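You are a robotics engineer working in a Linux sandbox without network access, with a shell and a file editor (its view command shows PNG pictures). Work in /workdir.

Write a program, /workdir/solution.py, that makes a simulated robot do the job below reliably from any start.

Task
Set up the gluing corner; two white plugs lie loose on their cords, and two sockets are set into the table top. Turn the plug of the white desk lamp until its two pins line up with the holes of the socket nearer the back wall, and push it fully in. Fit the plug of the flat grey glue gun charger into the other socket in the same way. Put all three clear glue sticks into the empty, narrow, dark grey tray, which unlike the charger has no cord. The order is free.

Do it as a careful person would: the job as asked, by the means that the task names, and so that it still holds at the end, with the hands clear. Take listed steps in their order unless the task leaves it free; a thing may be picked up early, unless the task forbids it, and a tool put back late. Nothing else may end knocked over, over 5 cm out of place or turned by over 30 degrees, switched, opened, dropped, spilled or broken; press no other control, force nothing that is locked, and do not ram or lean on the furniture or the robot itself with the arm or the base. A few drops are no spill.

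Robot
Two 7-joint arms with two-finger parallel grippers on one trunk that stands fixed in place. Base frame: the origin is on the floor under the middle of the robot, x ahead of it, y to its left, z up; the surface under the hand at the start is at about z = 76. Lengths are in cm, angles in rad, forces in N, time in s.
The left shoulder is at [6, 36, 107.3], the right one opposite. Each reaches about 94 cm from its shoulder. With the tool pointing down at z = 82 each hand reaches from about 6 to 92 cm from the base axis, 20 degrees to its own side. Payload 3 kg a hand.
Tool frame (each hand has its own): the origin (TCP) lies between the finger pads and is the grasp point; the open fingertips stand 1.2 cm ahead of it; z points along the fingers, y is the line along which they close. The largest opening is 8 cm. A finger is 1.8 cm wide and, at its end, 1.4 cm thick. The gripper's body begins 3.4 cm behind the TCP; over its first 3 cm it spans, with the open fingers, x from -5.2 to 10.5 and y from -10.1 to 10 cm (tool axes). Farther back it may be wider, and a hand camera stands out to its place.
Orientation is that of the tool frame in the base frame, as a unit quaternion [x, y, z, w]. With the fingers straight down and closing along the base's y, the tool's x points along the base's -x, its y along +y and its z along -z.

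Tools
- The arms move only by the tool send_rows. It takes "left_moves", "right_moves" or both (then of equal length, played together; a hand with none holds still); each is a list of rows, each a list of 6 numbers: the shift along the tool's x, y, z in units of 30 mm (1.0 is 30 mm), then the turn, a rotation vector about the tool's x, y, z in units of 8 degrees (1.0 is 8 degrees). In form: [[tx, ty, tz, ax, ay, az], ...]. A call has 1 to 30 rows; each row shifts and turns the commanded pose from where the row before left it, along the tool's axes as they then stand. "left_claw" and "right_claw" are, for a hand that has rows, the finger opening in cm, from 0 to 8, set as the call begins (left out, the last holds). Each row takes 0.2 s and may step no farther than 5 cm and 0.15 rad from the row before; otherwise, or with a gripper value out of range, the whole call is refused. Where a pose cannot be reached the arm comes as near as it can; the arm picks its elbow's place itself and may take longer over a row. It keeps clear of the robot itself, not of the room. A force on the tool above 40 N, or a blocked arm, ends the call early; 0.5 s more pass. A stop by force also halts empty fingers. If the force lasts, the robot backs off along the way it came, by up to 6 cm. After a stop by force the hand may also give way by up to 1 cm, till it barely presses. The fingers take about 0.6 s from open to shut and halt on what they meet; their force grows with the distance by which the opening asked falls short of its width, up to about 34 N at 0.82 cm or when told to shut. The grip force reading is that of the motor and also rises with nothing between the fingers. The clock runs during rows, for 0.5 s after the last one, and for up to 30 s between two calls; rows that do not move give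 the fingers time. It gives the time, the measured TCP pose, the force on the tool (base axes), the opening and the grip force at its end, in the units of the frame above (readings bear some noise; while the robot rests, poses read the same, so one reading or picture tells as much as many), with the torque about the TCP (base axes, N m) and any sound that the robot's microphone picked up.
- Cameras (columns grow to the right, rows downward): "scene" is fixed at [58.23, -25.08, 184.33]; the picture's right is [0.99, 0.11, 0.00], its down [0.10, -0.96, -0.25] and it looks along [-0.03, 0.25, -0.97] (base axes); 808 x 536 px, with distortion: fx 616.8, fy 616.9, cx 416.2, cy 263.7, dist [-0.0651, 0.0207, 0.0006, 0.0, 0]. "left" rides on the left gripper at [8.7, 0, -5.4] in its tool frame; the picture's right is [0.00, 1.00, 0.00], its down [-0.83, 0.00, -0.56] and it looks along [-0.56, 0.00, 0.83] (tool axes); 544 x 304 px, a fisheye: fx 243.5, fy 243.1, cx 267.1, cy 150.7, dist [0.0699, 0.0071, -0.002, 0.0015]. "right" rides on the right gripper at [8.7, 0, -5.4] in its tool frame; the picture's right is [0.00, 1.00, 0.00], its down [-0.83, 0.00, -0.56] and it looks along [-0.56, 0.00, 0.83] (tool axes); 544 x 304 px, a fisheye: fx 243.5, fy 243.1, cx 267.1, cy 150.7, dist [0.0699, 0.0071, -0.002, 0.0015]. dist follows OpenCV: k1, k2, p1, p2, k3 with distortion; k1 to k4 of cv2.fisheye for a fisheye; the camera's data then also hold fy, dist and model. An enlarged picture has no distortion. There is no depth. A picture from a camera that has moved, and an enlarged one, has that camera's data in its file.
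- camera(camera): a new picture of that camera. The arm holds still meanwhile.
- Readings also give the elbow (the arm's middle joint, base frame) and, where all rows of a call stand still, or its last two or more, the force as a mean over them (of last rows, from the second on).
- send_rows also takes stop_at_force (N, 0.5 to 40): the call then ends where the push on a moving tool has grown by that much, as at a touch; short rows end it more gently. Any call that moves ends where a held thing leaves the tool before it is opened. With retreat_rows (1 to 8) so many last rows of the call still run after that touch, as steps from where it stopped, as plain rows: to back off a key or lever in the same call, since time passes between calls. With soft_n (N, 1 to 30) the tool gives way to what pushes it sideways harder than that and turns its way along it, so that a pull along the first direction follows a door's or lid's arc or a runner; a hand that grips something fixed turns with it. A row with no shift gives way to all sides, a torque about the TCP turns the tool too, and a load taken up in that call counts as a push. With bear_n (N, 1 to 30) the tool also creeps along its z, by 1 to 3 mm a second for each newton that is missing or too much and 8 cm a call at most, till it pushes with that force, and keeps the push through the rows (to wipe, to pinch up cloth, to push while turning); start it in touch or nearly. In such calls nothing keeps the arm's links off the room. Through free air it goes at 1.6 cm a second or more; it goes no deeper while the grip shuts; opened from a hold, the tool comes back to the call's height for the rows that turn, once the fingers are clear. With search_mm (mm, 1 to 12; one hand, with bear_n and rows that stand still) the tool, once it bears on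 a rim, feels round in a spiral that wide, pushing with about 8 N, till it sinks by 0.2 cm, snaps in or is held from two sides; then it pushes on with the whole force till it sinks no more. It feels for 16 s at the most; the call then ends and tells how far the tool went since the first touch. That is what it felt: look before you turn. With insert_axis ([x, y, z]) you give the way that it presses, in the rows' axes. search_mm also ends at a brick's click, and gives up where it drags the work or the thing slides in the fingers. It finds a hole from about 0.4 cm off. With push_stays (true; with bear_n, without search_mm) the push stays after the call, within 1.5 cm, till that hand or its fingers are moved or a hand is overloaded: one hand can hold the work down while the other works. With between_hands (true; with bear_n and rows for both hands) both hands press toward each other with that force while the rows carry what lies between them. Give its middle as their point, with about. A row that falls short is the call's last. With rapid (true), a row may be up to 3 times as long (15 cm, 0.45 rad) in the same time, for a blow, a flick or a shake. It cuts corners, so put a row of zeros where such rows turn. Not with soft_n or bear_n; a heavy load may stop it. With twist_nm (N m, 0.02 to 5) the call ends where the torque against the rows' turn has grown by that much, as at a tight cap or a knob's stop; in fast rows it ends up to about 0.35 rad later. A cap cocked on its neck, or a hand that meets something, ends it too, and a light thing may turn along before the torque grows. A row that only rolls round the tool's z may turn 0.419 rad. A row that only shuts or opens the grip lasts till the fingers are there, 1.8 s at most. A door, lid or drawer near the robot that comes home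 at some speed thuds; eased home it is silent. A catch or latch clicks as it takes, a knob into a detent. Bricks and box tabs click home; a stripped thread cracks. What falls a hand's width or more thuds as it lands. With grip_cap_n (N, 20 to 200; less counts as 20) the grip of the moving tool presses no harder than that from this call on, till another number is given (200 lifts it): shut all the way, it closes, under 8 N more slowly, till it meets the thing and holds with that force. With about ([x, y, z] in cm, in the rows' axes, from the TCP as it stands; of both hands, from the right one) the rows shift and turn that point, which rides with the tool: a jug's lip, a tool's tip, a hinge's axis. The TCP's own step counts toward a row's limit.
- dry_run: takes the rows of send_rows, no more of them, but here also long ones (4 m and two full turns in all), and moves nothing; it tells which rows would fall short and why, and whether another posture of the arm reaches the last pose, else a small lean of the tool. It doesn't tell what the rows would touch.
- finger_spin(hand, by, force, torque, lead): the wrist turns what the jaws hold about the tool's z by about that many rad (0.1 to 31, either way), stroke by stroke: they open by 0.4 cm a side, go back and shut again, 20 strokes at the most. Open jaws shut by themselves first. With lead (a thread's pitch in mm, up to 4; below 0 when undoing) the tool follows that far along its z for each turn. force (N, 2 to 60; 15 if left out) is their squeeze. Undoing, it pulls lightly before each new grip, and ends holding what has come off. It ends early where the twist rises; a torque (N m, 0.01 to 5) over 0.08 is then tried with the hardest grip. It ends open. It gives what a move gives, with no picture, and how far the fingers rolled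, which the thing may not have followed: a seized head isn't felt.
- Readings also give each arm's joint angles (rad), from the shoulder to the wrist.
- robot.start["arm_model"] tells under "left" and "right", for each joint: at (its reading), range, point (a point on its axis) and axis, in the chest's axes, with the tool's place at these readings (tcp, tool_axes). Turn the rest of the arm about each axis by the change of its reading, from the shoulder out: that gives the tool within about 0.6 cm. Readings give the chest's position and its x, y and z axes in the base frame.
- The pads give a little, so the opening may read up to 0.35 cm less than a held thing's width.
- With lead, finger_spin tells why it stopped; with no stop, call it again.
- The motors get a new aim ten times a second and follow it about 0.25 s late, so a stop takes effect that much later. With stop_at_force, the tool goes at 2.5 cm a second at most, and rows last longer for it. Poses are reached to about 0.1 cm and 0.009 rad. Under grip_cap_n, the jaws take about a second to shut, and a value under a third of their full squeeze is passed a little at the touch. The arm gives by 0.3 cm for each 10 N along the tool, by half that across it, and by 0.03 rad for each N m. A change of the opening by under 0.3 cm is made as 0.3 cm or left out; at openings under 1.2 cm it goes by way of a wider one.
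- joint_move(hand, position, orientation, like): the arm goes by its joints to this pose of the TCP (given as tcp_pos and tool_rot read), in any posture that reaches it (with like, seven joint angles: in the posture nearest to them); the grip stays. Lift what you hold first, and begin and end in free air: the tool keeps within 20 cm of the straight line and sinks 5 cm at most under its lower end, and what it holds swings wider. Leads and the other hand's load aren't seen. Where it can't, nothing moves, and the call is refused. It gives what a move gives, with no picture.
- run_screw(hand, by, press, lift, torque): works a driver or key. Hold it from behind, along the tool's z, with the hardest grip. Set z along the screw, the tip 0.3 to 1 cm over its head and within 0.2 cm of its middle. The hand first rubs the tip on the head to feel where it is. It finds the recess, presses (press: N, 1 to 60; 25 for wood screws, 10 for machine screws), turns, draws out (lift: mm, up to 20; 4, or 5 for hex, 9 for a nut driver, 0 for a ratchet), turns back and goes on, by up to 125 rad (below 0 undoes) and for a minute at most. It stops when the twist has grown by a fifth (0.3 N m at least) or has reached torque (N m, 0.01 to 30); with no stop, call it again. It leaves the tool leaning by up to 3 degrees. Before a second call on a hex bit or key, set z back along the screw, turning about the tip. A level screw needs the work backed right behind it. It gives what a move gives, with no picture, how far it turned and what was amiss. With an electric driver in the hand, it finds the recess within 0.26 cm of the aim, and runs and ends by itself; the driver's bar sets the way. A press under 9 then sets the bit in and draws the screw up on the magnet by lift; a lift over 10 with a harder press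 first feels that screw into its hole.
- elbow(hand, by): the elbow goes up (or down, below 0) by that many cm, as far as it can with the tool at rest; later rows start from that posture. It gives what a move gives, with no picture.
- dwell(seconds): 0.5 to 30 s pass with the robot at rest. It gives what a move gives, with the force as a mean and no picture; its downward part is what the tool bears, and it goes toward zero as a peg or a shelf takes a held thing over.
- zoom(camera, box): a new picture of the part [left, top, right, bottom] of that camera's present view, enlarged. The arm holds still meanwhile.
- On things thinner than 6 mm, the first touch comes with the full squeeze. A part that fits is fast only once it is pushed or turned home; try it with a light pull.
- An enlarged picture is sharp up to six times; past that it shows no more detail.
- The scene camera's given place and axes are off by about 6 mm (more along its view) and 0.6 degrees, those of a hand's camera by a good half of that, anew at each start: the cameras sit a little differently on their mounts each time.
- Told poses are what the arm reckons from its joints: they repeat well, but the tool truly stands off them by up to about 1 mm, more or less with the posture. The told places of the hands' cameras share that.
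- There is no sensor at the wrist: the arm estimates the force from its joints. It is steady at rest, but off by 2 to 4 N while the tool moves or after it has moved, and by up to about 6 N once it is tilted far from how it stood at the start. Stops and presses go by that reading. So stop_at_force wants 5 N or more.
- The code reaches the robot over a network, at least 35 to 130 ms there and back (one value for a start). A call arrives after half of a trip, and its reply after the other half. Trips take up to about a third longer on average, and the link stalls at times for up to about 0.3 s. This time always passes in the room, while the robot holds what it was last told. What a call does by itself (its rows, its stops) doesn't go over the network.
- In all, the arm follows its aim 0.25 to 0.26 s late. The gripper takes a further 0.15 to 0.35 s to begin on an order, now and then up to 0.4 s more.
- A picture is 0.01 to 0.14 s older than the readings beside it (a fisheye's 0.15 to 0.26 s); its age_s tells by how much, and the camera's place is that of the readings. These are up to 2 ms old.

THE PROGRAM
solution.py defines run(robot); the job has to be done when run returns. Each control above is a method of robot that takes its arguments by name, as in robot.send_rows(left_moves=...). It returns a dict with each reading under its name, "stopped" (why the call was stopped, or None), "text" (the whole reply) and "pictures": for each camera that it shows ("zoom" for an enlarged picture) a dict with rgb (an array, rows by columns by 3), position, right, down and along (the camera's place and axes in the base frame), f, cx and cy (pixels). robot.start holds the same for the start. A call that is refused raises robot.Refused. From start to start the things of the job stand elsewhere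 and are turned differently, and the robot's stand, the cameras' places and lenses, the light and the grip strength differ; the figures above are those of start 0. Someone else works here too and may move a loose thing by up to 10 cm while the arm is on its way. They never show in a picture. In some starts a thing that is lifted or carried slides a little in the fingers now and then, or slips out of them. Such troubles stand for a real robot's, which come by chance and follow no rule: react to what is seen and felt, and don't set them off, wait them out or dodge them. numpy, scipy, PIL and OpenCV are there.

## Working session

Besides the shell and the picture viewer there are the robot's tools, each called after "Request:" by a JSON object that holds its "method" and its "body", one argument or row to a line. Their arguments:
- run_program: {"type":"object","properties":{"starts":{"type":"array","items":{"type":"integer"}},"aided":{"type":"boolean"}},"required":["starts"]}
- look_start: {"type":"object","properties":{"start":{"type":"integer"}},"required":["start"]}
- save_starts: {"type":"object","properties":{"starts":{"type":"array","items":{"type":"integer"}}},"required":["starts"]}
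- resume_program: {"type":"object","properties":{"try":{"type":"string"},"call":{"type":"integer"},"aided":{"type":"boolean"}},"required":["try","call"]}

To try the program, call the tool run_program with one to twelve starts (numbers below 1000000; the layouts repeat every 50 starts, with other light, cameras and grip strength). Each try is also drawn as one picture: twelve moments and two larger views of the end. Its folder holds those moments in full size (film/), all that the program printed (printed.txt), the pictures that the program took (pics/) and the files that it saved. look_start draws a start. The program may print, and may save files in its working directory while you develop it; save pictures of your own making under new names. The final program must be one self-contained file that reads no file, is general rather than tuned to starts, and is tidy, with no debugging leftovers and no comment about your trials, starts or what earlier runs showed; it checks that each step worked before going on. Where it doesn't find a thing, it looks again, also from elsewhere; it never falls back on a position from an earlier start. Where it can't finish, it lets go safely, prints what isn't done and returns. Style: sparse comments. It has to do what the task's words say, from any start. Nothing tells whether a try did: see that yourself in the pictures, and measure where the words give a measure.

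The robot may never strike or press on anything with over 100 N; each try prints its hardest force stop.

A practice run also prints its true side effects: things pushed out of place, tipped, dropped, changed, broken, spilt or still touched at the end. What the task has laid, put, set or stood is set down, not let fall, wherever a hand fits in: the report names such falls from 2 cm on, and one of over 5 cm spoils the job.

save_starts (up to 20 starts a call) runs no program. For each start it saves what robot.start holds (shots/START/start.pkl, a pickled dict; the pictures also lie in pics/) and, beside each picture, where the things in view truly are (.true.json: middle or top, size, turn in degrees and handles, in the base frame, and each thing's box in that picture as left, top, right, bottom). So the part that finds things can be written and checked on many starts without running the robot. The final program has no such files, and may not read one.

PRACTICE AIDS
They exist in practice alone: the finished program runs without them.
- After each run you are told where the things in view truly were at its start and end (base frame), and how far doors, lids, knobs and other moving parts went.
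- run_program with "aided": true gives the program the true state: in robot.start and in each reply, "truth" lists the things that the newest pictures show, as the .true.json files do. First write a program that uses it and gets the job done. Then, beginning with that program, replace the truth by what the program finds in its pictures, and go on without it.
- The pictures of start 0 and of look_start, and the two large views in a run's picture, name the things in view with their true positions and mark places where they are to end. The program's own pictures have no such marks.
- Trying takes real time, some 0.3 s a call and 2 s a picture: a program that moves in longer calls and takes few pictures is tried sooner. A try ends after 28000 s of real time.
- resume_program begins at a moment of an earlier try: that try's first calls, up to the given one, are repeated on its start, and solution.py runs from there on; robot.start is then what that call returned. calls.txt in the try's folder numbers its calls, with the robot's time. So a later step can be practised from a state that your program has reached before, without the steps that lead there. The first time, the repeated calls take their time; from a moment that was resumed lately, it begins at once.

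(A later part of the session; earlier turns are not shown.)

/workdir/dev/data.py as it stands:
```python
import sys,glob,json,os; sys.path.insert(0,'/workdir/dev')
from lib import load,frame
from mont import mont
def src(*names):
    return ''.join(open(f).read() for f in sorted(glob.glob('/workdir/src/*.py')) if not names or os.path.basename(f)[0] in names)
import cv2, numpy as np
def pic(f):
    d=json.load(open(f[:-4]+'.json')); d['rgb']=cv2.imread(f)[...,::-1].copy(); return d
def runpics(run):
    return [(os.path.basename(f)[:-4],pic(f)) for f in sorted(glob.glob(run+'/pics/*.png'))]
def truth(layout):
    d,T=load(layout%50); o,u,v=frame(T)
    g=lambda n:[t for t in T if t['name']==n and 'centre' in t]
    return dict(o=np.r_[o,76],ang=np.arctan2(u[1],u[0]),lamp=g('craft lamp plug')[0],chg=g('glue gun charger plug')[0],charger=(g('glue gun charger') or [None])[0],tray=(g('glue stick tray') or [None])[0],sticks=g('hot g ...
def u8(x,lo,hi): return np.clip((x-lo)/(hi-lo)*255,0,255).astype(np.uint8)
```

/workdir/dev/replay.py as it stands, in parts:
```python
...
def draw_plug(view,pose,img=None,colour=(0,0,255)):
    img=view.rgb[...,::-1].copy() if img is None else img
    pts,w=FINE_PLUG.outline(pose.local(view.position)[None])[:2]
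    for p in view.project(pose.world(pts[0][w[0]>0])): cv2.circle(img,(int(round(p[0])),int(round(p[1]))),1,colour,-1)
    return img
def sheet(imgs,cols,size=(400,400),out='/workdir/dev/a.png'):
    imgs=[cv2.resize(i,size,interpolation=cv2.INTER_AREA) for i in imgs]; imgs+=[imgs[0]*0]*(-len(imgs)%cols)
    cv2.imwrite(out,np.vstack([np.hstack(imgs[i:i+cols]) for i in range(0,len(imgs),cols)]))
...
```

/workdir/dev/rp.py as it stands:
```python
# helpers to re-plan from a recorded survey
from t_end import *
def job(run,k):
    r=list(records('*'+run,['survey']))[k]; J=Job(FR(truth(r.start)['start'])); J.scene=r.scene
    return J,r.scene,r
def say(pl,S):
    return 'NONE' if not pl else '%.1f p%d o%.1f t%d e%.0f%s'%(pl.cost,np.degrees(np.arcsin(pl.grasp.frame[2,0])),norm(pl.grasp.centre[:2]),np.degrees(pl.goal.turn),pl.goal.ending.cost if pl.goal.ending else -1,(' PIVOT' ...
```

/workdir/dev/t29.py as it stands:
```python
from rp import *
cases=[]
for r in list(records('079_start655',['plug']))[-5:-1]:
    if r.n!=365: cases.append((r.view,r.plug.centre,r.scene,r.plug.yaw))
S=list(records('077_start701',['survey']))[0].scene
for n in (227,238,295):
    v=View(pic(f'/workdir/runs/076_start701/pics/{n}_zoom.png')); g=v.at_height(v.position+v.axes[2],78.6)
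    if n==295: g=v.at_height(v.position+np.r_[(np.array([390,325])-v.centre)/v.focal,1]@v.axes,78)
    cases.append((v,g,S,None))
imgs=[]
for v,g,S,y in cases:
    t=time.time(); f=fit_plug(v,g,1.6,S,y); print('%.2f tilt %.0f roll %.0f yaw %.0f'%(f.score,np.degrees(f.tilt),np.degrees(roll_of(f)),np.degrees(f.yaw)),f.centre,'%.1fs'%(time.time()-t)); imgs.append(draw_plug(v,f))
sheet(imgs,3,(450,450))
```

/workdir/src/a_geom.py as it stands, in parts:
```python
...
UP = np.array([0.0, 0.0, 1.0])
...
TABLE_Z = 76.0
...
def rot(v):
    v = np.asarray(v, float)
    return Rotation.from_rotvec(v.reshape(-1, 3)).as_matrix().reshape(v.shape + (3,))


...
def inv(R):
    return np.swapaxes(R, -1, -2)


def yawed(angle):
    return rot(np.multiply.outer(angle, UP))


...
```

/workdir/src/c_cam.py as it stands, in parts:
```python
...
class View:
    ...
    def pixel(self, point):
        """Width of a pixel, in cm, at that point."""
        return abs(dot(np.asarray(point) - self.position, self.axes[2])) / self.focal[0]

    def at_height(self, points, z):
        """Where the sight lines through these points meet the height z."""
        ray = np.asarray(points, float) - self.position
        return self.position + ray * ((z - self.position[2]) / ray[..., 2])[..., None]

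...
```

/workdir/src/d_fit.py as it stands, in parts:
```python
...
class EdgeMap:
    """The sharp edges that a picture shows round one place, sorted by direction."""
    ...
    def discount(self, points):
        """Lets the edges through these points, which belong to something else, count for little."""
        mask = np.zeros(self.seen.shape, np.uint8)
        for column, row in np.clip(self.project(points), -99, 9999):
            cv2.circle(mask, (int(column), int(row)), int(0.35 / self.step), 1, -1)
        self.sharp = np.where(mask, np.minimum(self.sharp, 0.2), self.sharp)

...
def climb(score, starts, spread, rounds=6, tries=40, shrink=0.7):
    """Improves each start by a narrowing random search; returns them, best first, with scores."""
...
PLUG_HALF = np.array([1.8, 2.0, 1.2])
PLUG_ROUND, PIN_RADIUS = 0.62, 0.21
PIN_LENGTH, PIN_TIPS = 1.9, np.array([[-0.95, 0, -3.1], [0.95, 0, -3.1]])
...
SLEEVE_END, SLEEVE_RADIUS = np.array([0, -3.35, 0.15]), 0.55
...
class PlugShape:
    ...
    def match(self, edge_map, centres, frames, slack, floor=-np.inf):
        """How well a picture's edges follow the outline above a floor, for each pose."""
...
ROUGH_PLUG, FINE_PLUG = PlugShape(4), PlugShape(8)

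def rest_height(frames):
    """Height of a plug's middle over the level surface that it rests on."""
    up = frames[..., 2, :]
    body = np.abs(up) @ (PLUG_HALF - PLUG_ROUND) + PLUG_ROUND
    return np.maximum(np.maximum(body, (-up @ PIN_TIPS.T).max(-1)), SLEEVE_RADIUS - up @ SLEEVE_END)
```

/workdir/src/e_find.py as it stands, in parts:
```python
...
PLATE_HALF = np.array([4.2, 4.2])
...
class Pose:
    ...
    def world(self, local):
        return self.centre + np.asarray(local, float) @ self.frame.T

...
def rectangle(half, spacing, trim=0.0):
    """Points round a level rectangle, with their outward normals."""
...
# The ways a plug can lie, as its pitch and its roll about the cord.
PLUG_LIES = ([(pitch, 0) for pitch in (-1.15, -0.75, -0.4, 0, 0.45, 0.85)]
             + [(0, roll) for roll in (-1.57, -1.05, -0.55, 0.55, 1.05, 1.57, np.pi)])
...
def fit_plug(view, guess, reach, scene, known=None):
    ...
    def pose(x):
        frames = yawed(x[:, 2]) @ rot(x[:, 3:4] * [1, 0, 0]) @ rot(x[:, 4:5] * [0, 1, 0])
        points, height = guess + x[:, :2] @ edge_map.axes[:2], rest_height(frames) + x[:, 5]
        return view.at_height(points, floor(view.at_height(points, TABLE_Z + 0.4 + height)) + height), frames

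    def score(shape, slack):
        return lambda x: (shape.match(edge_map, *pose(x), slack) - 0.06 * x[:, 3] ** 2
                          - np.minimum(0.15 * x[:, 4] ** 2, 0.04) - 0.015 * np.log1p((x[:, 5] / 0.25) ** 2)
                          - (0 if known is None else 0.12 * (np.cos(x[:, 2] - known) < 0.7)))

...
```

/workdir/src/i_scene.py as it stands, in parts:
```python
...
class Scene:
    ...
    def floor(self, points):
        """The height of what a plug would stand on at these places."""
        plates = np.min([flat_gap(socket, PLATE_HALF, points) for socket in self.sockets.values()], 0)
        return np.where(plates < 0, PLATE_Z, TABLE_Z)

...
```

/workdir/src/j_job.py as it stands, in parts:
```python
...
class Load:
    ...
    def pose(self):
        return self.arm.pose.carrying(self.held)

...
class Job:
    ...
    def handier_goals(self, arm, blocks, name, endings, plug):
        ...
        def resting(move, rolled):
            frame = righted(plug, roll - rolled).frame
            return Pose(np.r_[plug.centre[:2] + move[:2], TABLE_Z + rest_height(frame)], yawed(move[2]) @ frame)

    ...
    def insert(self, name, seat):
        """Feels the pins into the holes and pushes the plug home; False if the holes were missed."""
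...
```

```bash
cd /workdir; cat src/i_scene.py
```

```text
# ---------------------------------------------------------------- the scene

PLUGS = ("lamp", "charger")
OTHER = dict(zip(PLUGS, PLUGS[::-1]))
CABINET_Z = TABLE_Z + 12


class Survey(list):
    """Pictures from one camera, to which a closer one is added where they show a place badly."""

    def __init__(self, camera, views):
        super().__init__(views)
        self.camera = camera

    def showing(self, point, radius, detail=0.1):
        def margin(view):
            px = view.project(point)
            return min(np.minimum(px, view.size - px).min() * view.pixel(point), radius)
        view = max(self, key=lambda view: margin(view) - 20 * view.pixel(point))
        if margin(view) < min(radius, margin(self[0]) - 1) or view.pixel(point) > detail:
            if margin(self[0]) > 0 and self.camera:
                view = self.camera.zoom(point, radius)
                self.append(view)
        return view


def flat_gap(pose, half, points):
    """Level distance of points from a thing's footprint."""
    return box_distance(((points - pose.centre) @ yawed(pose.yaw))[..., :2], half[:2])


Ending = collections.namedtuple("Ending", "seat cost start turn via")


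def apart(thing, others):
    return all(norm((thing.centre - other.centre)[:2]) > 2.5 for other in others)


def lead(name, device, view):
    """Where a cord is seen to leave its device, and which way."""
    outlet = device.world(OUTLET[name])
    return view.at_height(outlet, CORD_Z), outlet - device.centre


def snag(seat, lines):
    """The cost of cords that run close by a seated plug or under it, the more the farther forward."""
    x, y, _ = np.moveaxis(seat.local(lines), -1, 0)
    forward = np.minimum(y, 5 - y) + 2.3 - 4 * np.maximum(np.abs(x) - PLUG_HALF[0], 0)
    return 20 * np.clip(1 - flat_gap(seat, PLUG_HALF, lines).min(1) / 2, 0, 1) ** 2 + 3 * forward.max(1, initial=0)


def best_of(things, least):
    return max((thing for thing in things if thing.score > least), key=lambda thing: thing.score, default=None)


class Scene:
    """What is known of the table: its frame lies at the far socket, x toward the wall."""

    def __init__(self, table):
        self.place(table)
        self.tray = None
        self.devices, self.plugs, self.cords, self.sticks = {}, {}, {}, []
        self.homes, self.mirages, self.jams, self.bumps = {}, [], [], []
        self.unlit, self.told_apart = None, False

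    def place(self, table):
        self.table = table
        self.sockets = {"lamp": table, "charger": Pose(table.world([-SOCKET_SPACING, 0, 0]), table.frame)}

    def seated(self, name):
        return name in self.homes and self.plugs.get(name) is self.homes[name]

    def moved(self, name, plug):
        """Notes where a hand left a plug; the light charger follows its cord and has to be found anew."""
        self.plugs[name] = self.homes.get(name, plug)
        if name == "charger":
            self.devices.pop(name, None)

    def area(self):
        """Points spread over the part of the table where the work lies."""
        u, v = np.meshgrid(np.arange(-76, 9, 2.0), np.arange(-12, 63, 2.0))
        return self.table.world(np.stack([u, v, 0 * u], -1)[(u < -24) | (v < 35)])

    def on_table(self, points, margin):
        u, v, _ = np.moveaxis(self.table.local(points), -1, 0)
        return (u > -72 - margin) & (u < 7.5 + margin) & (v > -8 - margin) & ((u < -22) | (v < 35))

    def outlet(self, name):
        return self.devices[name].world(OUTLET[name]) if name in self.devices else None

    def charger_gap(self, points):
        return flat_gap(self.devices["charger"], CHARGER_HALF, points).min() if "charger" in self.devices else np.inf

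    def cord_gap(self, name, points, stages=1):
        """Level distance of points from a cord and its plug, taken at so many stages of the way to the socket."""
        if name not in self.plugs:
            return np.full(points.shape[:-1], np.inf)
        way = np.linspace(self.plugs[name].centre, self.sockets[name].centre, stages)
        return cKDTree(np.concatenate([way, self.cords[name]])[:, :2]).query(points[..., :2])[0]

    def tangled(self, name):
        return self.cord_gap(OTHER[name], np.array([self.plugs[name].centre, *self.cords[name]])).min() < 1

    def blocks(self, *without):
        table = self.table
        blocks = [Block(table, (8.5, -100, -5), (30, 100, 100)),
                  Block(table, (-37, -100, -50), (10, -14.5, 12)),
                  Block(table, (-9, -50, 0), (9, -19, 40)),
                  Block(table, (-16, 37, -1), (8, 75, 13)),
                  Block(table, (-59.4, 59, -1), (-53.7, 72, 12.2)),
                  Block(table, (-58.4, 55.6, 6.5), (-54.7, 60, 12.2), 1.5)]
        blocks += [Block(socket, (-4.2, -4.2, -1), (4.2, 4.2, 0)) for socket in self.sockets.values()]
        blocks += [Block(Pose(bump, np.eye(3)), (-0.3, -0.3, -6), (0.3, 0.3, 0.3)) for bump in self.bumps]
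        if "lamp" in self.devices:
            lamp = self.devices["lamp"]
            blocks += [Block(lamp, (-8, -8, 0), (8, 8, 3.0), 8), Block(lamp, (-1.6, -1.6, 0), (1.6, 1.6, 42), 1.6),
                       Block(lamp, (-3, -32, 33), (12, 3, 45))]
        if "charger" in self.devices and "charger" not in without:
            blocks.append(Block(self.devices["charger"], -CHARGER_HALF, CHARGER_HALF + [0, 0, 0.3]))
        if self.tray and "tray" not in without:
            blocks.append(Block(self.tray, -TRAY_HALF, TRAY_HALF))
        return blocks + [Block(plug, (-1.8, -2.8, -3), PLUG_HALF, 0.5) for name, plug in self.plugs.items()
                         if name + " plug" not in without]

    def floor(self, points):
        """The height of what a plug would stand on at these places."""
        plates = np.min([flat_gap(socket, PLATE_HALF, points) for socket in self.sockets.values()], 0)
        return np.where(plates < 0, PLATE_Z, TABLE_Z)

    def doubt(self, thing):
        """How often a closer look has shown nothing at this thing's place."""
        return sum(norm((thing.centre - place)[:2]) < 2.5 for place in self.mirages)

    def vacant(self, blocks, point, radius):
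        point = np.r_[point[:2], TABLE_Z + 0.5]
        return self.on_table(point, -radius) and min(block.distance(point) for block in blocks) > radius

    def read_boxes(self, views):
        """Finds the tray and the charger; one that is hidden now keeps its last place."""
        top = table_view(views, self.table, TABLE_Z + 1, 0.2)
        trays, chargers = [], []
        for box in box_candidates(top, self.on_table(top.grid(), 2))[:4]:
            view = views.showing(box.centre, 8)
            trays.append(fit_tray(view, box, (1, 1)))
            chargers.append(fit_charger(view, box))
            trays[-1].score += box.score + 0.5 * box.dark - 1.5 * max(chargers[-1].score - 0.4, 0)
            chargers[-1].score += box.score
        note("boxes", [t.score for t in trays], [c.score for c in chargers])  # dbg
        self.tray = best_of(trays, 1.3) or self.tray
        charger = best_of([box for box in chargers if not self.tray or norm(box.centre - self.tray.centre) > 6], 0.95)
        if charger:
            self.devices["charger"] = charger

    def read_lamp(self, views):
        lamps = []
        for floor, across in ((TABLE_Z, (-14, 45)), (CABINET_Z, (-45, -10))):
            lamps += lamp_candidates(table_view(views, self.table, floor + 2, 0.2, (-50, 9), across))
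        note("lamps", [(self.table.local(l.centre).round(1).tolist(), round(np.degrees(bearing(self.table.frame.T @ l.frame[:, 0]))), l.score) for l in lamps])  # dbg
        lamp, known = best_of(lamps, 0.62), self.devices.get("lamp")
        if lamp and not (known and norm(lamp.centre - known.centre) < 0.5):
            self.devices["lamp"] = lamp

    def glow(self, view):
        """How much brighter the table has become under the lamp's head; not a number if that is out of sight."""
        u, v = np.meshgrid(np.arange(-70, 8, 2.0), np.arange(-8, 90, 2.0))
        points = self.table.world(np.stack([u, v, 0 * u], -1))
        points = points[view.shows(points)]
        share = (1 + (norm(points - self.devices["lamp"].world([5, -25, 0])) / 35) ** 2) ** -2
        change = sample(view.log_grey(2) - self.unlit.log_grey(2), view.project(points))
        near, far = share >= np.percentile(share, 88), share <= np.median(share)
        expected, seen = (np.median(values[near]) - np.median(values[far]) for values in (share, change))
        return seen / expected if expected > 0.08 else np.nan

    def read_light(self, view):
        """The lamp shines once its plug is in a socket, which shows whether the first plug was rightly named."""
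        self.unlit = self.unlit or view
        if len(self.homes) != 1 or self.told_apart or "lamp" not in self.devices:
            return
        glow, self.told_apart = self.glow(view), True
        note("glow", glow)  # dbg
        loose = "lamp" not in self.plugs or norm((self.plugs["lamp"].centre - self.table.centre)[:2]) > 2
        if glow < 0.08 if "lamp" in self.homes else glow > 0.25 and loose:
            note("SETBACK swapped")  # dbg
            self.plugs = {OTHER[name]: plug for name, plug in self.plugs.items()}
            self.homes.clear()

    def plugs_in(self, views):
        """What looks like a plug in these pictures; a seated one is given its seat's pose."""
        for name, socket in self.sockets.items():
            if name in self.homes and views[0].shows(socket.centre, 20):
                if fit_plugged(views.showing(socket.centre, 5), socket).score < 0.22:
                    del self.homes[name]
        found = list(self.homes.values())
        found += [plug for plug in self.plugs.values() if plug not in found and not views[0].shows(plug.centre)]
        top, fits = table_view(views, self.table, TABLE_Z + 3.3, 0.12, (-62, 9), (-14, 38)), []
        guesses = plug_candidates(top, self.on_table(top.grid(), 3))
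        for guess in guesses + [Pose(plug.centre, plug.frame, 0.55) for plug in self.plugs.values()]:
            if apart(guess, found + [plug for plug in fits if plug.score > 0.75]):
                plug = fit_plug(views.showing(guess.centre, 4), guess.centre, 0.8, self)
                if plug.score > 0.25:
                    fits.append(Pose(plug.centre, plug.frame, plug.score + 0.5 * guess.score - 0.15 * self.doubt(plug)))
        for plug in sorted(fits, key=lambda plug: -plug.score):
            if apart(plug, found) and (len(found) < 2 or plug.score > found[1].score - 0.15):
                found.append(plug)
        return found

    def tracer(self, views, plugs, taken=()):
        """A function that follows cords through these pictures, shunning the points that another cord has taken."""
        top = table_view(views, self.table, CORD_Z, 0.08, (-66, 9), (-14, 40))
        grid, maps = top.grid(), cord_maps(top)
        covered = ~(self.on_table(grid, -0.5) & top.seen)
        if "charger" in self.devices:
            covered |= flat_gap(self.devices["charger"], CHARGER_HALF, grid) < 0.4
        for plug in plugs:
            covered |= flat_gap(plug, PLUG_HALF, views[0].at_height(grid, plug.centre[2])) < 0.6
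        if len(taken):
            maps[:, cKDTree(taken).query(grid, distance_upper_bound=1)[0] < 0.4] *= 0.2
        return functools.partial(trace_cord, top, maps, covered)

    def caught_strand(self, name, plug, views):
        """The part of a cord that comes out from under its own plug."""
        rim, ways = rectangle(PLUG_HALF + 0.5, 0.3)
        front = rim[:, 1] > -PLUG_HALF[1]
        steps = self.tracer(views, [plug])(plug.world(rim[front]), ways[front] @ plug.frame.T, 15)
        return cord_to(steps, self.outlet(name), 8, 15)[1]

    def cord_path(self, name, steps, view):
        outlet, length = self.outlet(name), CORD_LENGTH[name]
        if outlet is None:
            return -10.0, np.zeros((0, 3))
        return cord_to(steps, view.at_height(outlet, CORD_Z), length - 1.5, length)

    def read_plugs(self, views):
        """Finds the plugs and tells them apart by following their cords."""
        found = self.plugs_in(views)
        trace = self.tracer(views, found)
        if "charger" in self.devices:
            ways = [self.devices["charger"].carrying(Pose([0, 0, 0], yawed(turn))) for turn in (0, np.pi)]
            front, back = (trace(*lead("charger", way, views[0]), 4)[-1][2].max() for way in ways)
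            self.devices["charger"] = ways[int(back > front + 1.5)]
        options = {name: [(-21.0, None, None)] for name in PLUGS}
        for plug in found:
            steps = trace(plug.world(SLEEVE_END), -plug.frame[:, 1], 25)
            for name in PLUGS:
                score, path = self.cord_path(name, steps, views[0])
                score = max(score, -15) + 35 * (min(plug.score, 0.9) - 0.82) - 5 * max(self.drag(name, plug) - 5, 0)
                if plug is self.homes.get(name):
                    score = 100.0
                elif name in self.plugs:
                    strayed = norm((plug.centre - self.plugs[name].centre)[:2])
                    score += (20 if self.told_apart else 5) * max(1 - strayed / 10, 0) / (1 + self.doubt(plug))
                options[name].append((score, plug, path))
        note("plugs", [(self.table.local(p.centre)[:2].round().tolist(), round(p.score, 2), round(a[0], 1), round(b[0], 1), len(a[2]) / 2, len(b[2]) / 2) for p, a, b in zip(found, options["lamp"][1:], options["charger"][1:])])  # dbg
        pair = max((pair for pair in itertools.product(*options.values())
                    if pair[0][1] is None or pair[0][1] is not pair[1][1]), key=lambda pair: pair[0][0] + pair[1][0])
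        self.plugs, self.cords = {}, {}
        for (_, plug, path), name in sorted(zip(pair, PLUGS), key=lambda choice: -choice[0][0]):
            if plug and self.cords:
                steps = self.tracer(views, found, *self.cords.values())(plug.world(SLEEVE_END), -plug.frame[:, 1], 25)
                _, path = self.cord_path(name, steps, views[0])
            if plug:
                self.plugs[name], self.cords[name] = plug, path

    def cord(self, name):
        """The model of a plug's cord; where its device is unknown, the cord is taken to run straight."""
        plug = self.plugs[name]
        behind = Pose(plug.world([0, -CORD_LENGTH[name] - 8, 0]), plug.frame @ yawed(np.pi / 2))
        device = self.devices.get(name, behind)
        return Cord(name, plug, self.cords[name], device, FRICTION[name] + 0.05 * self.tangled(name))

    def upset(self, name, cord, trail):
        """The cost of where a cord drags or pushes its device on these ways."""
        joints = cord.joints(trail)
        device = joints[:, :, -1]
        moved = norm(device - device[0]).max(0)
        if name not in self.devices or name == "lamp":
            return (name in self.devices) * 3 * np.maximum(moved - 0.5, 0)
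        discs = device[:, :, None] + (joints[:, :, -2] - device)[:, :, None] * np.array([[-0.45], [0], [0.45]])
        sink = lambda gaps, room: np.maximum(room - gaps.min(-1), 0)
        cost = 0.12 * moved + 12 * cord.folded * np.maximum(cord.strain(trail).max(0) - 0.8, 0)
        for block in self.blocks(name, name + " plug"):
            depth = sink(block.distance(discs), CHARGER_HALF[1])
            cost += 2.5 * (depth.max(0) - depth[0])
        inset = self.table.local(device)[..., 1] + 8
        for room, weight in ((11, 1.2), (6, 6.0)):
            cost += weight * np.maximum(min(inset[0, 0], room) - inset.min(0), 0)
        crept = cord.joints(cord.relax(trail[-1], cord.HELD, 0.3 * cord.friction))[:, -1]
        cost += 2.5 * np.clip(-self.table.local(crept)[:, 1], 0, 12)
        wanted = [(self.sockets[name].centre, 2.5)]
        if not self.seated("lamp") and "lamp" in self.plugs:
            swept = sink(norm((joints[:, :, -8:-1] - self.plugs["lamp"].centre)[..., :2]), 4.5)
            cost += 4 * (swept.max(0) - swept[0])
            wanted += [(self.sockets["lamp"].centre, 2.5), (self.plugs["lamp"].centre, 1.0)]
            wanted += [(point, 0.15) for point in self.cords["lamp"][::6]]
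        return cost + sum(weight * sink(norm((discs[-1] - place)[..., :2]), 8) for place, weight in wanted)

    def clutter(self, name, cord, trail, seat):
        """The cost of where a cord comes to lie on these ways to a seat."""
        joints, other = cord.joints(trail[-1]), OTHER[name]
        line = np.concatenate(np.linspace(joints[:, 2:-2], joints[:, 3:-1], 3, endpoint=False), 1)
        costs = 1.5 * cord.strain(trail[-1]) + snag(seat, line) + 8 * np.maximum(np.abs(cord.winding(trail)) - 2.8, 0)
        for jammed, device in self.jams:
            if norm(jammed.world(SLEEVE_END) - seat.world(SLEEVE_END)) < 3:
                costs += 25 * np.clip(1.2 - norm((joints[:, -1] - device)[:, :2]) / 15, 0.2, 1)
        if self.seated(other):
            hooked = self.tangled(name) and seat.local(self.sockets[other].centre)[1] > 0
            return costs + hooked * (15 if self.jams else 28)
        costs += 3 * np.clip(1 - flat_gap(self.sockets[other], PLUG_HALF, line).min(1) / 2, 0, 1) ** 2
        return costs + 15 * np.clip(1 - self.cord_gap(other, line, 20).min(1) / 4, 0, 1)

    def hops(self, name, cord, trail):
        """Extra heights that take the charger's cord over the lamp's plug, or let a folded cord clear the pins."""
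        if name == "lamp" and cord.folded:
            span = norm((self.plugs[name].world(SLEEVE_END) - self.outlet(name))[:2])
            return [[np.clip(np.sqrt(max(CORD_LENGTH[name] ** 2 - span ** 2, 0)) - 7.5, 0, 6), 6]]
        if name == "lamp" or "lamp" not in self.plugs:
            return np.zeros((trail.shape[1], 2))
        gaps = norm((cord.joints(trail) - self.plugs["lamp"].centre)[..., :2]).min(2)
        return np.outer(self.tangled(name) * (gaps.min(0) < np.minimum(gaps[0] - 1, 2)), [7.5, 0])

    def endings(self, name, shoulder):
        """The ways to seat a plug, straight or by a detour, rated by where its cord and its device come to lie."""
        plug, socket, cord = self.plugs[name], self.sockets[name], self.cord(name)
        blocks, endings = self.blocks(name + " plug", "charger"), []
        places = [socket.world(far * heading(k * np.pi / 6)) for far in (7, 13, 19, 25, 32) for k in range(12)]
        places = [place for place in places if self.vacant(blocks, place, 3.5) and norm((place - shoulder)[:2]) < 81]
        places.insert(0, (plug.centre + socket.centre) / 2)
        vias = [(x, y, ahead) for ahead in (0, -1, 1, -2, 2) for x, y, _ in places]
        vias = np.array(vias if name == "charger" else vias[:1])
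        globals()["DEBUG"] = cord, [], []  # dbg
        for quarter in (np.pi / 2, -np.pi / 2):
            for way in goals_at(plug, Pose(socket.world(SEATED), socket.frame @ yawed(quarter))):
                legs = vias - [*plug.centre[:2], -way.turn / 2], [*socket.centre[:2], way.turn / 2] - vias
                trail = cord.carry(*legs)
                swing = np.ptp(np.broadcast_arrays(0, legs[0][:, 2], way.turn), axis=0)
                detour = sum(norm(leg[:, :2]) for leg in legs) - norm(sum(legs)[:, :2])
                costs = self.upset(name, cord, trail) + self.clutter(name, cord, trail, way) + np.abs(vias[:, 2])
                costs += 0.05 * swing ** 2 + 6 * np.maximum(swing - 3.5, 0) + 0.1 * detour + 2 * (detour > 0.01)
                courses = np.c_[np.r_[[DIRECT[:3]], vias[1:]], self.hops(name, cord, trail)]
                if courses[0, 4]:
                    courses[0, 2] = 0.3 * way.turn
                DEBUG[1].append(trail), DEBUG[2].append(costs)  # dbg
                note("ending", round(np.degrees(way.turn)), costs[0], costs.min(), self.table.local(vias[costs.argmin()])[:2], courses[costs.argmin(), 2:]) if costs.min() < 40 else 0  # dbg
                endings += [Ending(Pose(way.centre, way.frame, 1.0), costs[k], plug, way.turn, courses[k])
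                            for k in {0, costs[:len(places)].argmin(), costs.argmin()}]
        least = min(ending.cost for ending in endings)
        return [ending._replace(cost=ending.cost - least) for ending in endings if ending.cost < least + 35]

    def drag(self, name, plug):
        """How far the cord would have to drag its device for the plug to stand at this pose."""
        outlet = self.outlet(name)
        return 0.0 if outlet is None else max(norm(plug.world([0, -5.3, 0]) - outlet) + 2.5 - CORD_LENGTH[name], 0)

    def bare(self, points):
        """Where nothing known lies on the table."""
        free = self.on_table(points, 1.0)
        things = [(self.tray, TRAY_HALF), (self.devices.get("charger"), CHARGER_HALF)]
        things += [(plug, PLUG_HALF + 1) for plug in self.plugs.values()]
        things += [(socket, PLATE_HALF) for socket in self.sockets.values()]
        for thing, half in things:
            if thing:
                free &= flat_gap(thing, half, points) > 0.7
        if "lamp" in self.devices:
            free &= norm((points - self.devices["lamp"].centre)[..., :2]) > 9.5
        cords = np.concatenate([np.zeros((1, 3)), *self.cords.values()])
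        return free & (cKDTree(cords[:, :2]).query(points[..., :2], distance_upper_bound=2)[0] > 1.2)

    def sticks_in(self, top, views, count, known=()):
        """Likely sticks lying in a top view, the surest first."""
        sticks, boxes = [], [box for box in (self.tray, self.devices.get("charger")) if box]
        for guess in (*known, *stick_candidates(top, self.bare(top.grid()), np.radians(np.arange(0, 180, 2.5)), count)):
            stick = fit_stick(views.showing(guess.centre, 7), guess)
            line = stick.world(np.outer(np.arange(-4, 5), [1, 0, 0]))
            stick.score *= min(guess.score / 0.55, 1) * min(self.bare(line).mean() + 0.35, 1) * 0.7 ** self.doubt(stick)
            if any(flat_gap(box, TRAY_HALF, line).max() < 2.4 for box in boxes):
                stick.score *= 0.5
            sticks.append(stick)
        note("sticks", [(self.table.local(s.centre)[:2].round(1).tolist(), round(float(s.score), 2)) for s in sticks])  # dbg
        return sorted((stick for stick in sticks if stick.score > 0.45), key=lambda stick: -stick.score)

    def read_sticks(self, views, least):
        top = table_view(views, self.table, TABLE_Z + STICK_RADIUS, 0.1, (-76, -24), (-12, 64))
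        self.sticks = [stick for stick in self.sticks_in(top, views, 8) if stick.score > least]
```

```bash
cd /workdir/dev; python3 t29.py; cat replay.py | head -80
```

```text
0.24 tilt 26 roll -6 yaw -262 [ 89.7  -17.3   78.71] 1.3s
0.21 tilt 58 roll 2 yaw -258 [ 88.86 -16.78  77.98] 1.3s
0.23 tilt 21 roll -4 yaw -260 [ 89.78 -17.3   78.96] 1.4s
0.22 tilt 6 roll 4 yaw -124 [ 92.48 -31.79  79.23] 1.4s
0.23 tilt 51 roll 2 yaw -211 [ 89.39 -30.95  78.03] 1.3s
0.21 tilt 62 roll -61 yaw -52 [ 88.72 -30.95  78.36] 1.4s
import sys,time,pickle,types; sys.path.insert(0,'/workdir/dev')
from data import *
exec(src())
def note(*a): pass
check=dump=note_call=note
np.set_printoptions(precision=2,suppress=True,linewidth=170)
def records(pattern,kinds):
    for run in sorted(glob.glob(f'/workdir/runs/{pattern}')):
        if not os.path.exists(run+'/dump.pkl'): continue
        if not os.path.exists(run+'/keys.json'):
            json.dump({int(cv2.imread(f)[::7,::11].astype(int).sum()):f for f in glob.glob(run+'/pics/*.png')},open(run+'/keys.json','w'))
        keys=json.load(open(run+'/keys.json'))
        def make(x):
            t,v=x
            if t=='view':
                o=View.__new__(View); vars(o).update(v); o.cache={}; o.file=keys[str(v['key'])]; o.rgb=cv2.imread(o.file)[...,::-1].copy(); return o
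            if t=='pose': return Pose(*v)
            if t=='scene':
                o=Scene(make(v['table'])); vars(o).update({k:make(w) for k,w in v.items()}); return o
            if t=='dict': return {k:make(w) for k,w in v.items()}
            if t=='list': return [make(w) for w in v]
            return v
        with open(run+'/dump.pkl','rb') as f:
            while True:
                try: kind,n,tr,things=pickle.load(f)
                except EOFError: break
                if kind in kinds:
                    try: r=types.SimpleNamespace(**make(things))
                    except (KeyError,TypeError): break
                    r.kind,r.n,r.truth,r.run=kind,n,tr or [],os.path.basename(run); r.start=int(run.split('start')[-1]); yield r
def nearest(r,name,p):
    T=[t for t in r.truth if t['name'].endswith(name) and 'centre' in t and t.get('size')]
    return min(T,key=lambda t:norm(np.array(t['centre'])-p)) if T else None
def draw_plug(view,pose,img=None,colour=(0,0,255)):
    img=view.rgb[...,::-1].copy() if img is None else img
    pts,w=FINE_PLUG.outline(pose.local(view.position)[None])[:2]
    for p in view.project(pose.world(pts[0][w[0]>0])): cv2.circle(img,(int(round(p[0])),int(round(p[1]))),1,colour,-1)
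    return img
def sheet(imgs,cols,size=(400,400),out='/workdir/dev/a.png'):
    imgs=[cv2.resize(i,size,interpolation=cv2.INTER_AREA) for i in imgs]; imgs+=[imgs[0]*0]*(-len(imgs)%cols)
    cv2.imwrite(out,np.vstack([np.hstack(imgs[i:i+cols]) for i in range(0,len(imgs),cols)]))
def label(img,text,s=0.8): cv2.putText(img,str(text),(5,int(28*s)),0,s,(0,255,255),2); return img
```

View /workdir/dev/a.png

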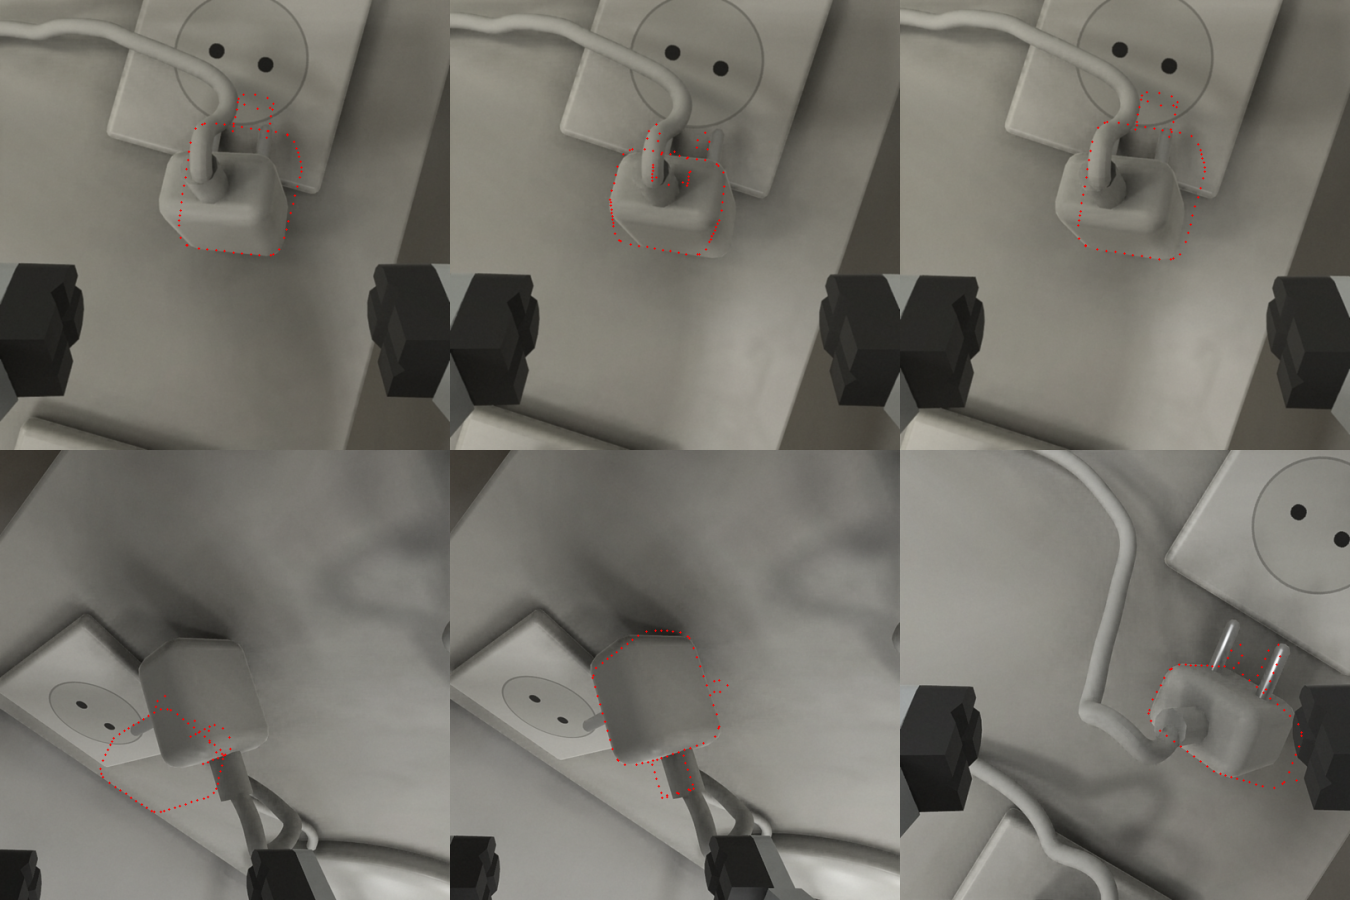

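```bash
cd /workdir; cp -r src dev/src_bak_079; grep -n "rest_height" src/*.py; cat > /tmp/e1.py <<'EOF'
import sys; sys.path.insert(0,'dev'); from ed import *
sub(D,'''def rest_height(frames):
    """Height of a plug's middle over the level surface that it rests on."""
    up = frames[..., 2, :]
    body = np.abs(up) @ (PLUG_HALF - PLUG_ROUND) + PLUG_ROUND
    return np.maximum(np.maximum(body, (-up @ PIN_TIPS.T).max(-1)), SLEEVE_RADIUS - up @ SLEEVE_END)
''','''def plug_feet(frames):
    """From a plug's middle, the points that it may rest on: under its corners, its pins and its sleeve."""
    corners = np.array(list(itertools.product((-1, 1), repeat=3))) * (PLUG_HALF - PLUG_ROUND)
    radii = [PLUG_ROUND] * 8 + [0, 0, SLEEVE_RADIUS]
    return np.concatenate([corners, PIN_TIPS, [SLEEVE_END]]) @ inv(frames) - np.outer(radii, UP)
''')
sub(E,'''        points, height = guess + x[:, :2] @ edge_map.axes[:2], rest_height(frames) + x[:, 5]
        return view.at_height(points, floor(view.at_height(points, TABLE_Z + 0.4 + height)) + height), frames
''','''        points, feet = guess + x[:, :2] @ edge_map.axes[:2], plug_feet(frames)
        rough = view.at_height(points, TABLE_Z + 0.4 - feet[..., 2].min(1) + x[:, 5])
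        return view.at_height(points, (floor(rough[:, None] + feet) - feet[..., 2]).max(1) + x[:, 5]), frames
''')
sub(E,'(-1.15, -0.75, -0.4, 0, 0.45, 0.85)','(-1.5, -1.15, -0.75, -0.4, 0, 0.45, 0.85)')
sub(E,'''shape.match(edge_map, *pose(x), slack) - 0.06 * x[:, 3] ** 2
''','''shape.match(edge_map, *pose(x), slack) - np.minimum(0.06 * x[:, 3] ** 2, 0.04)
''')
sub(J,'TABLE_Z + rest_height(frame)]','TABLE_Z - plug_feet(frame)[:, 2].min()]')
EOF
python3 /tmp/e1.py; cd dev; python3 t29.py
```

```text
src/d_fit.py:165:def rest_height(frames):
src/e_find.py:249:        points, height = guess + x[:, :2] @ edge_map.axes[:2], rest_height(frames) + x[:, 5]
src/j_job.py:357:            return Pose(np.r_[plug.centre[:2] + move[:2], TABLE_Z + rest_height(frame)], yawed(move[2]) @ frame)
0.23 tilt 31 roll -3 yaw -259 [ 89.89 -17.4   79.62] 1.5s
0.25 tilt 61 roll 1 yaw -255 [ 88.96 -16.86  78.52] 1.4s
0.24 tilt 59 roll 3 yaw -255 [ 88.95 -16.76  78.49] 1.4s
0.22 tilt 52 roll -50 yaw 73 [ 88.7  -30.98  78.75] 1.4s
0.23 tilt 51 roll -49 yaw 72 [ 88.76 -30.95  78.68] 1.5s
0.24 tilt 68 roll -6 yaw 44 [ 88.95 -30.83  78.13] 1.5s
```

View /workdir/dev/a.png

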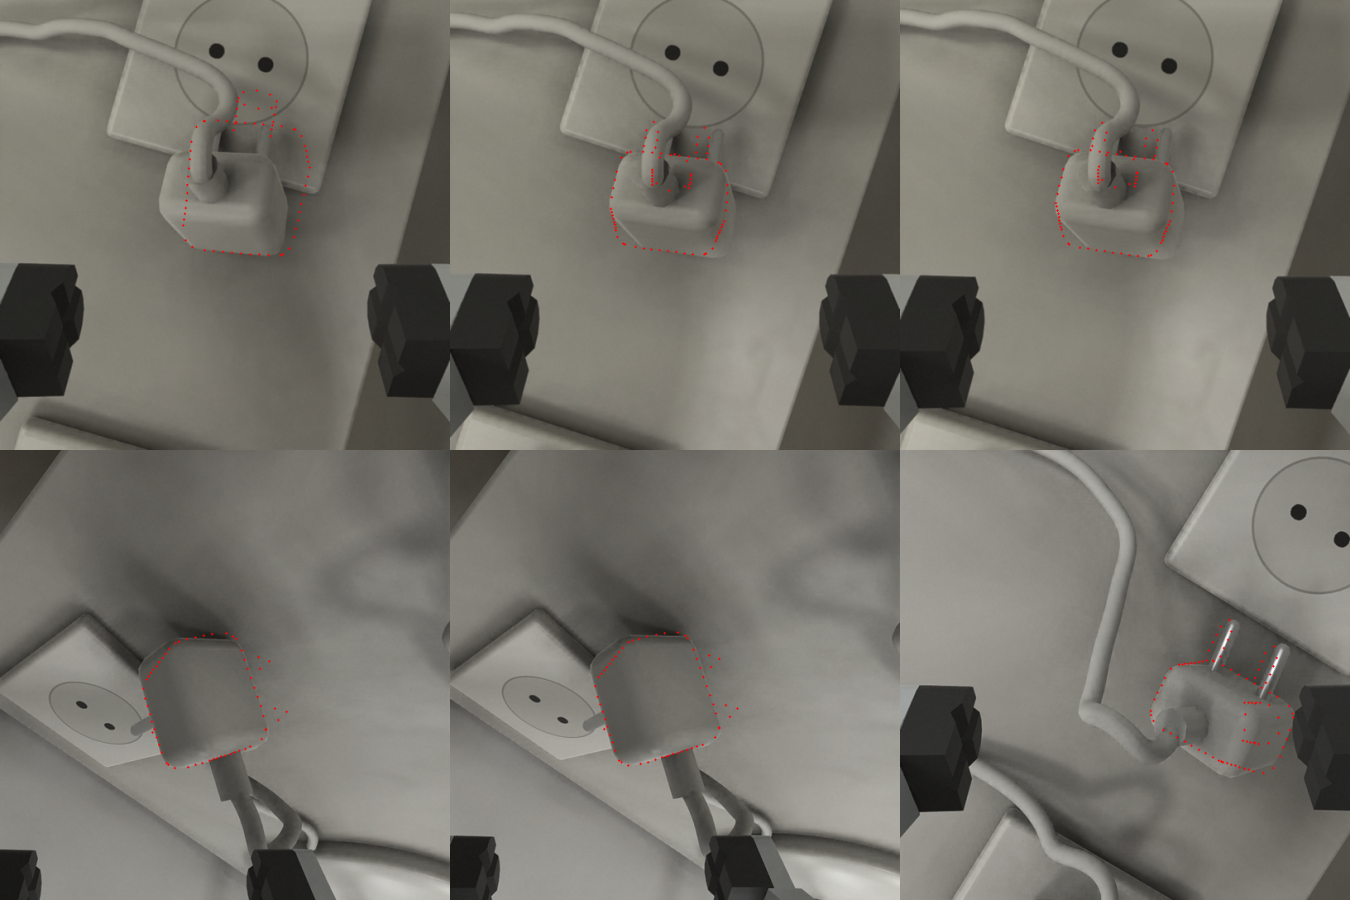

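```bash
cd /workdir/dev; cat > t30.py <<'EOF'
exec(open('t29.py').read().split('imgs=[]')[0])
imgs=[]
inits=[(1,[89.2,-17.25,78.75],107,-62,0),(4,None,None,None,None),(5,[88.95,-30.83,78.0],44,-88,0)]
for k,c,y,p,r in inits:
    v,g,S,_=cases[k]
    em=EdgeMap(v,g,6.4)
    def pose(x): return x[:,:3], yawed(x[:,3])@rot(x[:,4:5]*[1,0,0])@rot(x[:,5:6]*[0,1,0])
    if c is None:
        x=[[*v.at_height(np.array([88.76,-30.95,78.68]),z),*np.radians([y,p,r])] for z in (78.2,78.8) for y in range(0,360,30) for p in (0,-30) for r in (-70,-40,40,70)]
    else: x=[[*c,*np.radians([y,p,r])]]*4
    x,_=climb(lambda x:FINE_PLUG.match(em,*pose(x),0.2),x,[.2,.2,.2,.1,.1,.1],8)
    x,_=climb(lambda x:FINE_PLUG.match(em,*pose(x),0.08),x[:10],[.1,.1,.1,.05,.05,.05],8)
    x,val=climb(lambda x:FINE_PLUG.match(em,*pose(x),0),x[:4],[.03,.03,.05,.02,.02,.02],10)
    print(val,x[0,:3],np.degrees(x[0,3:]), v.position, v.pixel(g))
    C,F=pose(x); imgs.append(draw_plug(v,Pose(C[0],F[0])))
    for socket in S.sockets.values(): em.discount(socket.world(rectangle(PLATE_HALF, 0.2)[0]))
    print(FINE_PLUG.match(em,*pose(x),0))
    imgs.append(cv2.cvtColor((em.sharp.max(0)*255).astype(np.uint8),cv2.COLOR_GRAY2BGR))
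sheet(imgs[::2]+imgs[1::2],3,(500,500))
EOF
python3 t30.py
```

```text
[0.31 0.31 0.3  0.29] [ 89.06 -16.89  78.94] [105.6  -62.36   3.59] [ 92.07 -16.11  95.51] 0.02728865030942888
[0.31 0.31 0.3  0.29]
[0.38 0.38 0.34 0.32] [ 89.43 -30.85  77.95] [143.56 -45.77  81.99] [ 77.95 -30.96  86.44] 0.033382181218701894
[0.38 0.38 0.34 0.32]
[0.27 0.27 0.25 0.21] [ 88.96 -31.18  78.09] [ 44.77 -83.45  -9.1 ] [ 95.87 -28.81  95.62] 0.028232223381737278
[0.27 0.27 0.25 0.21]
```

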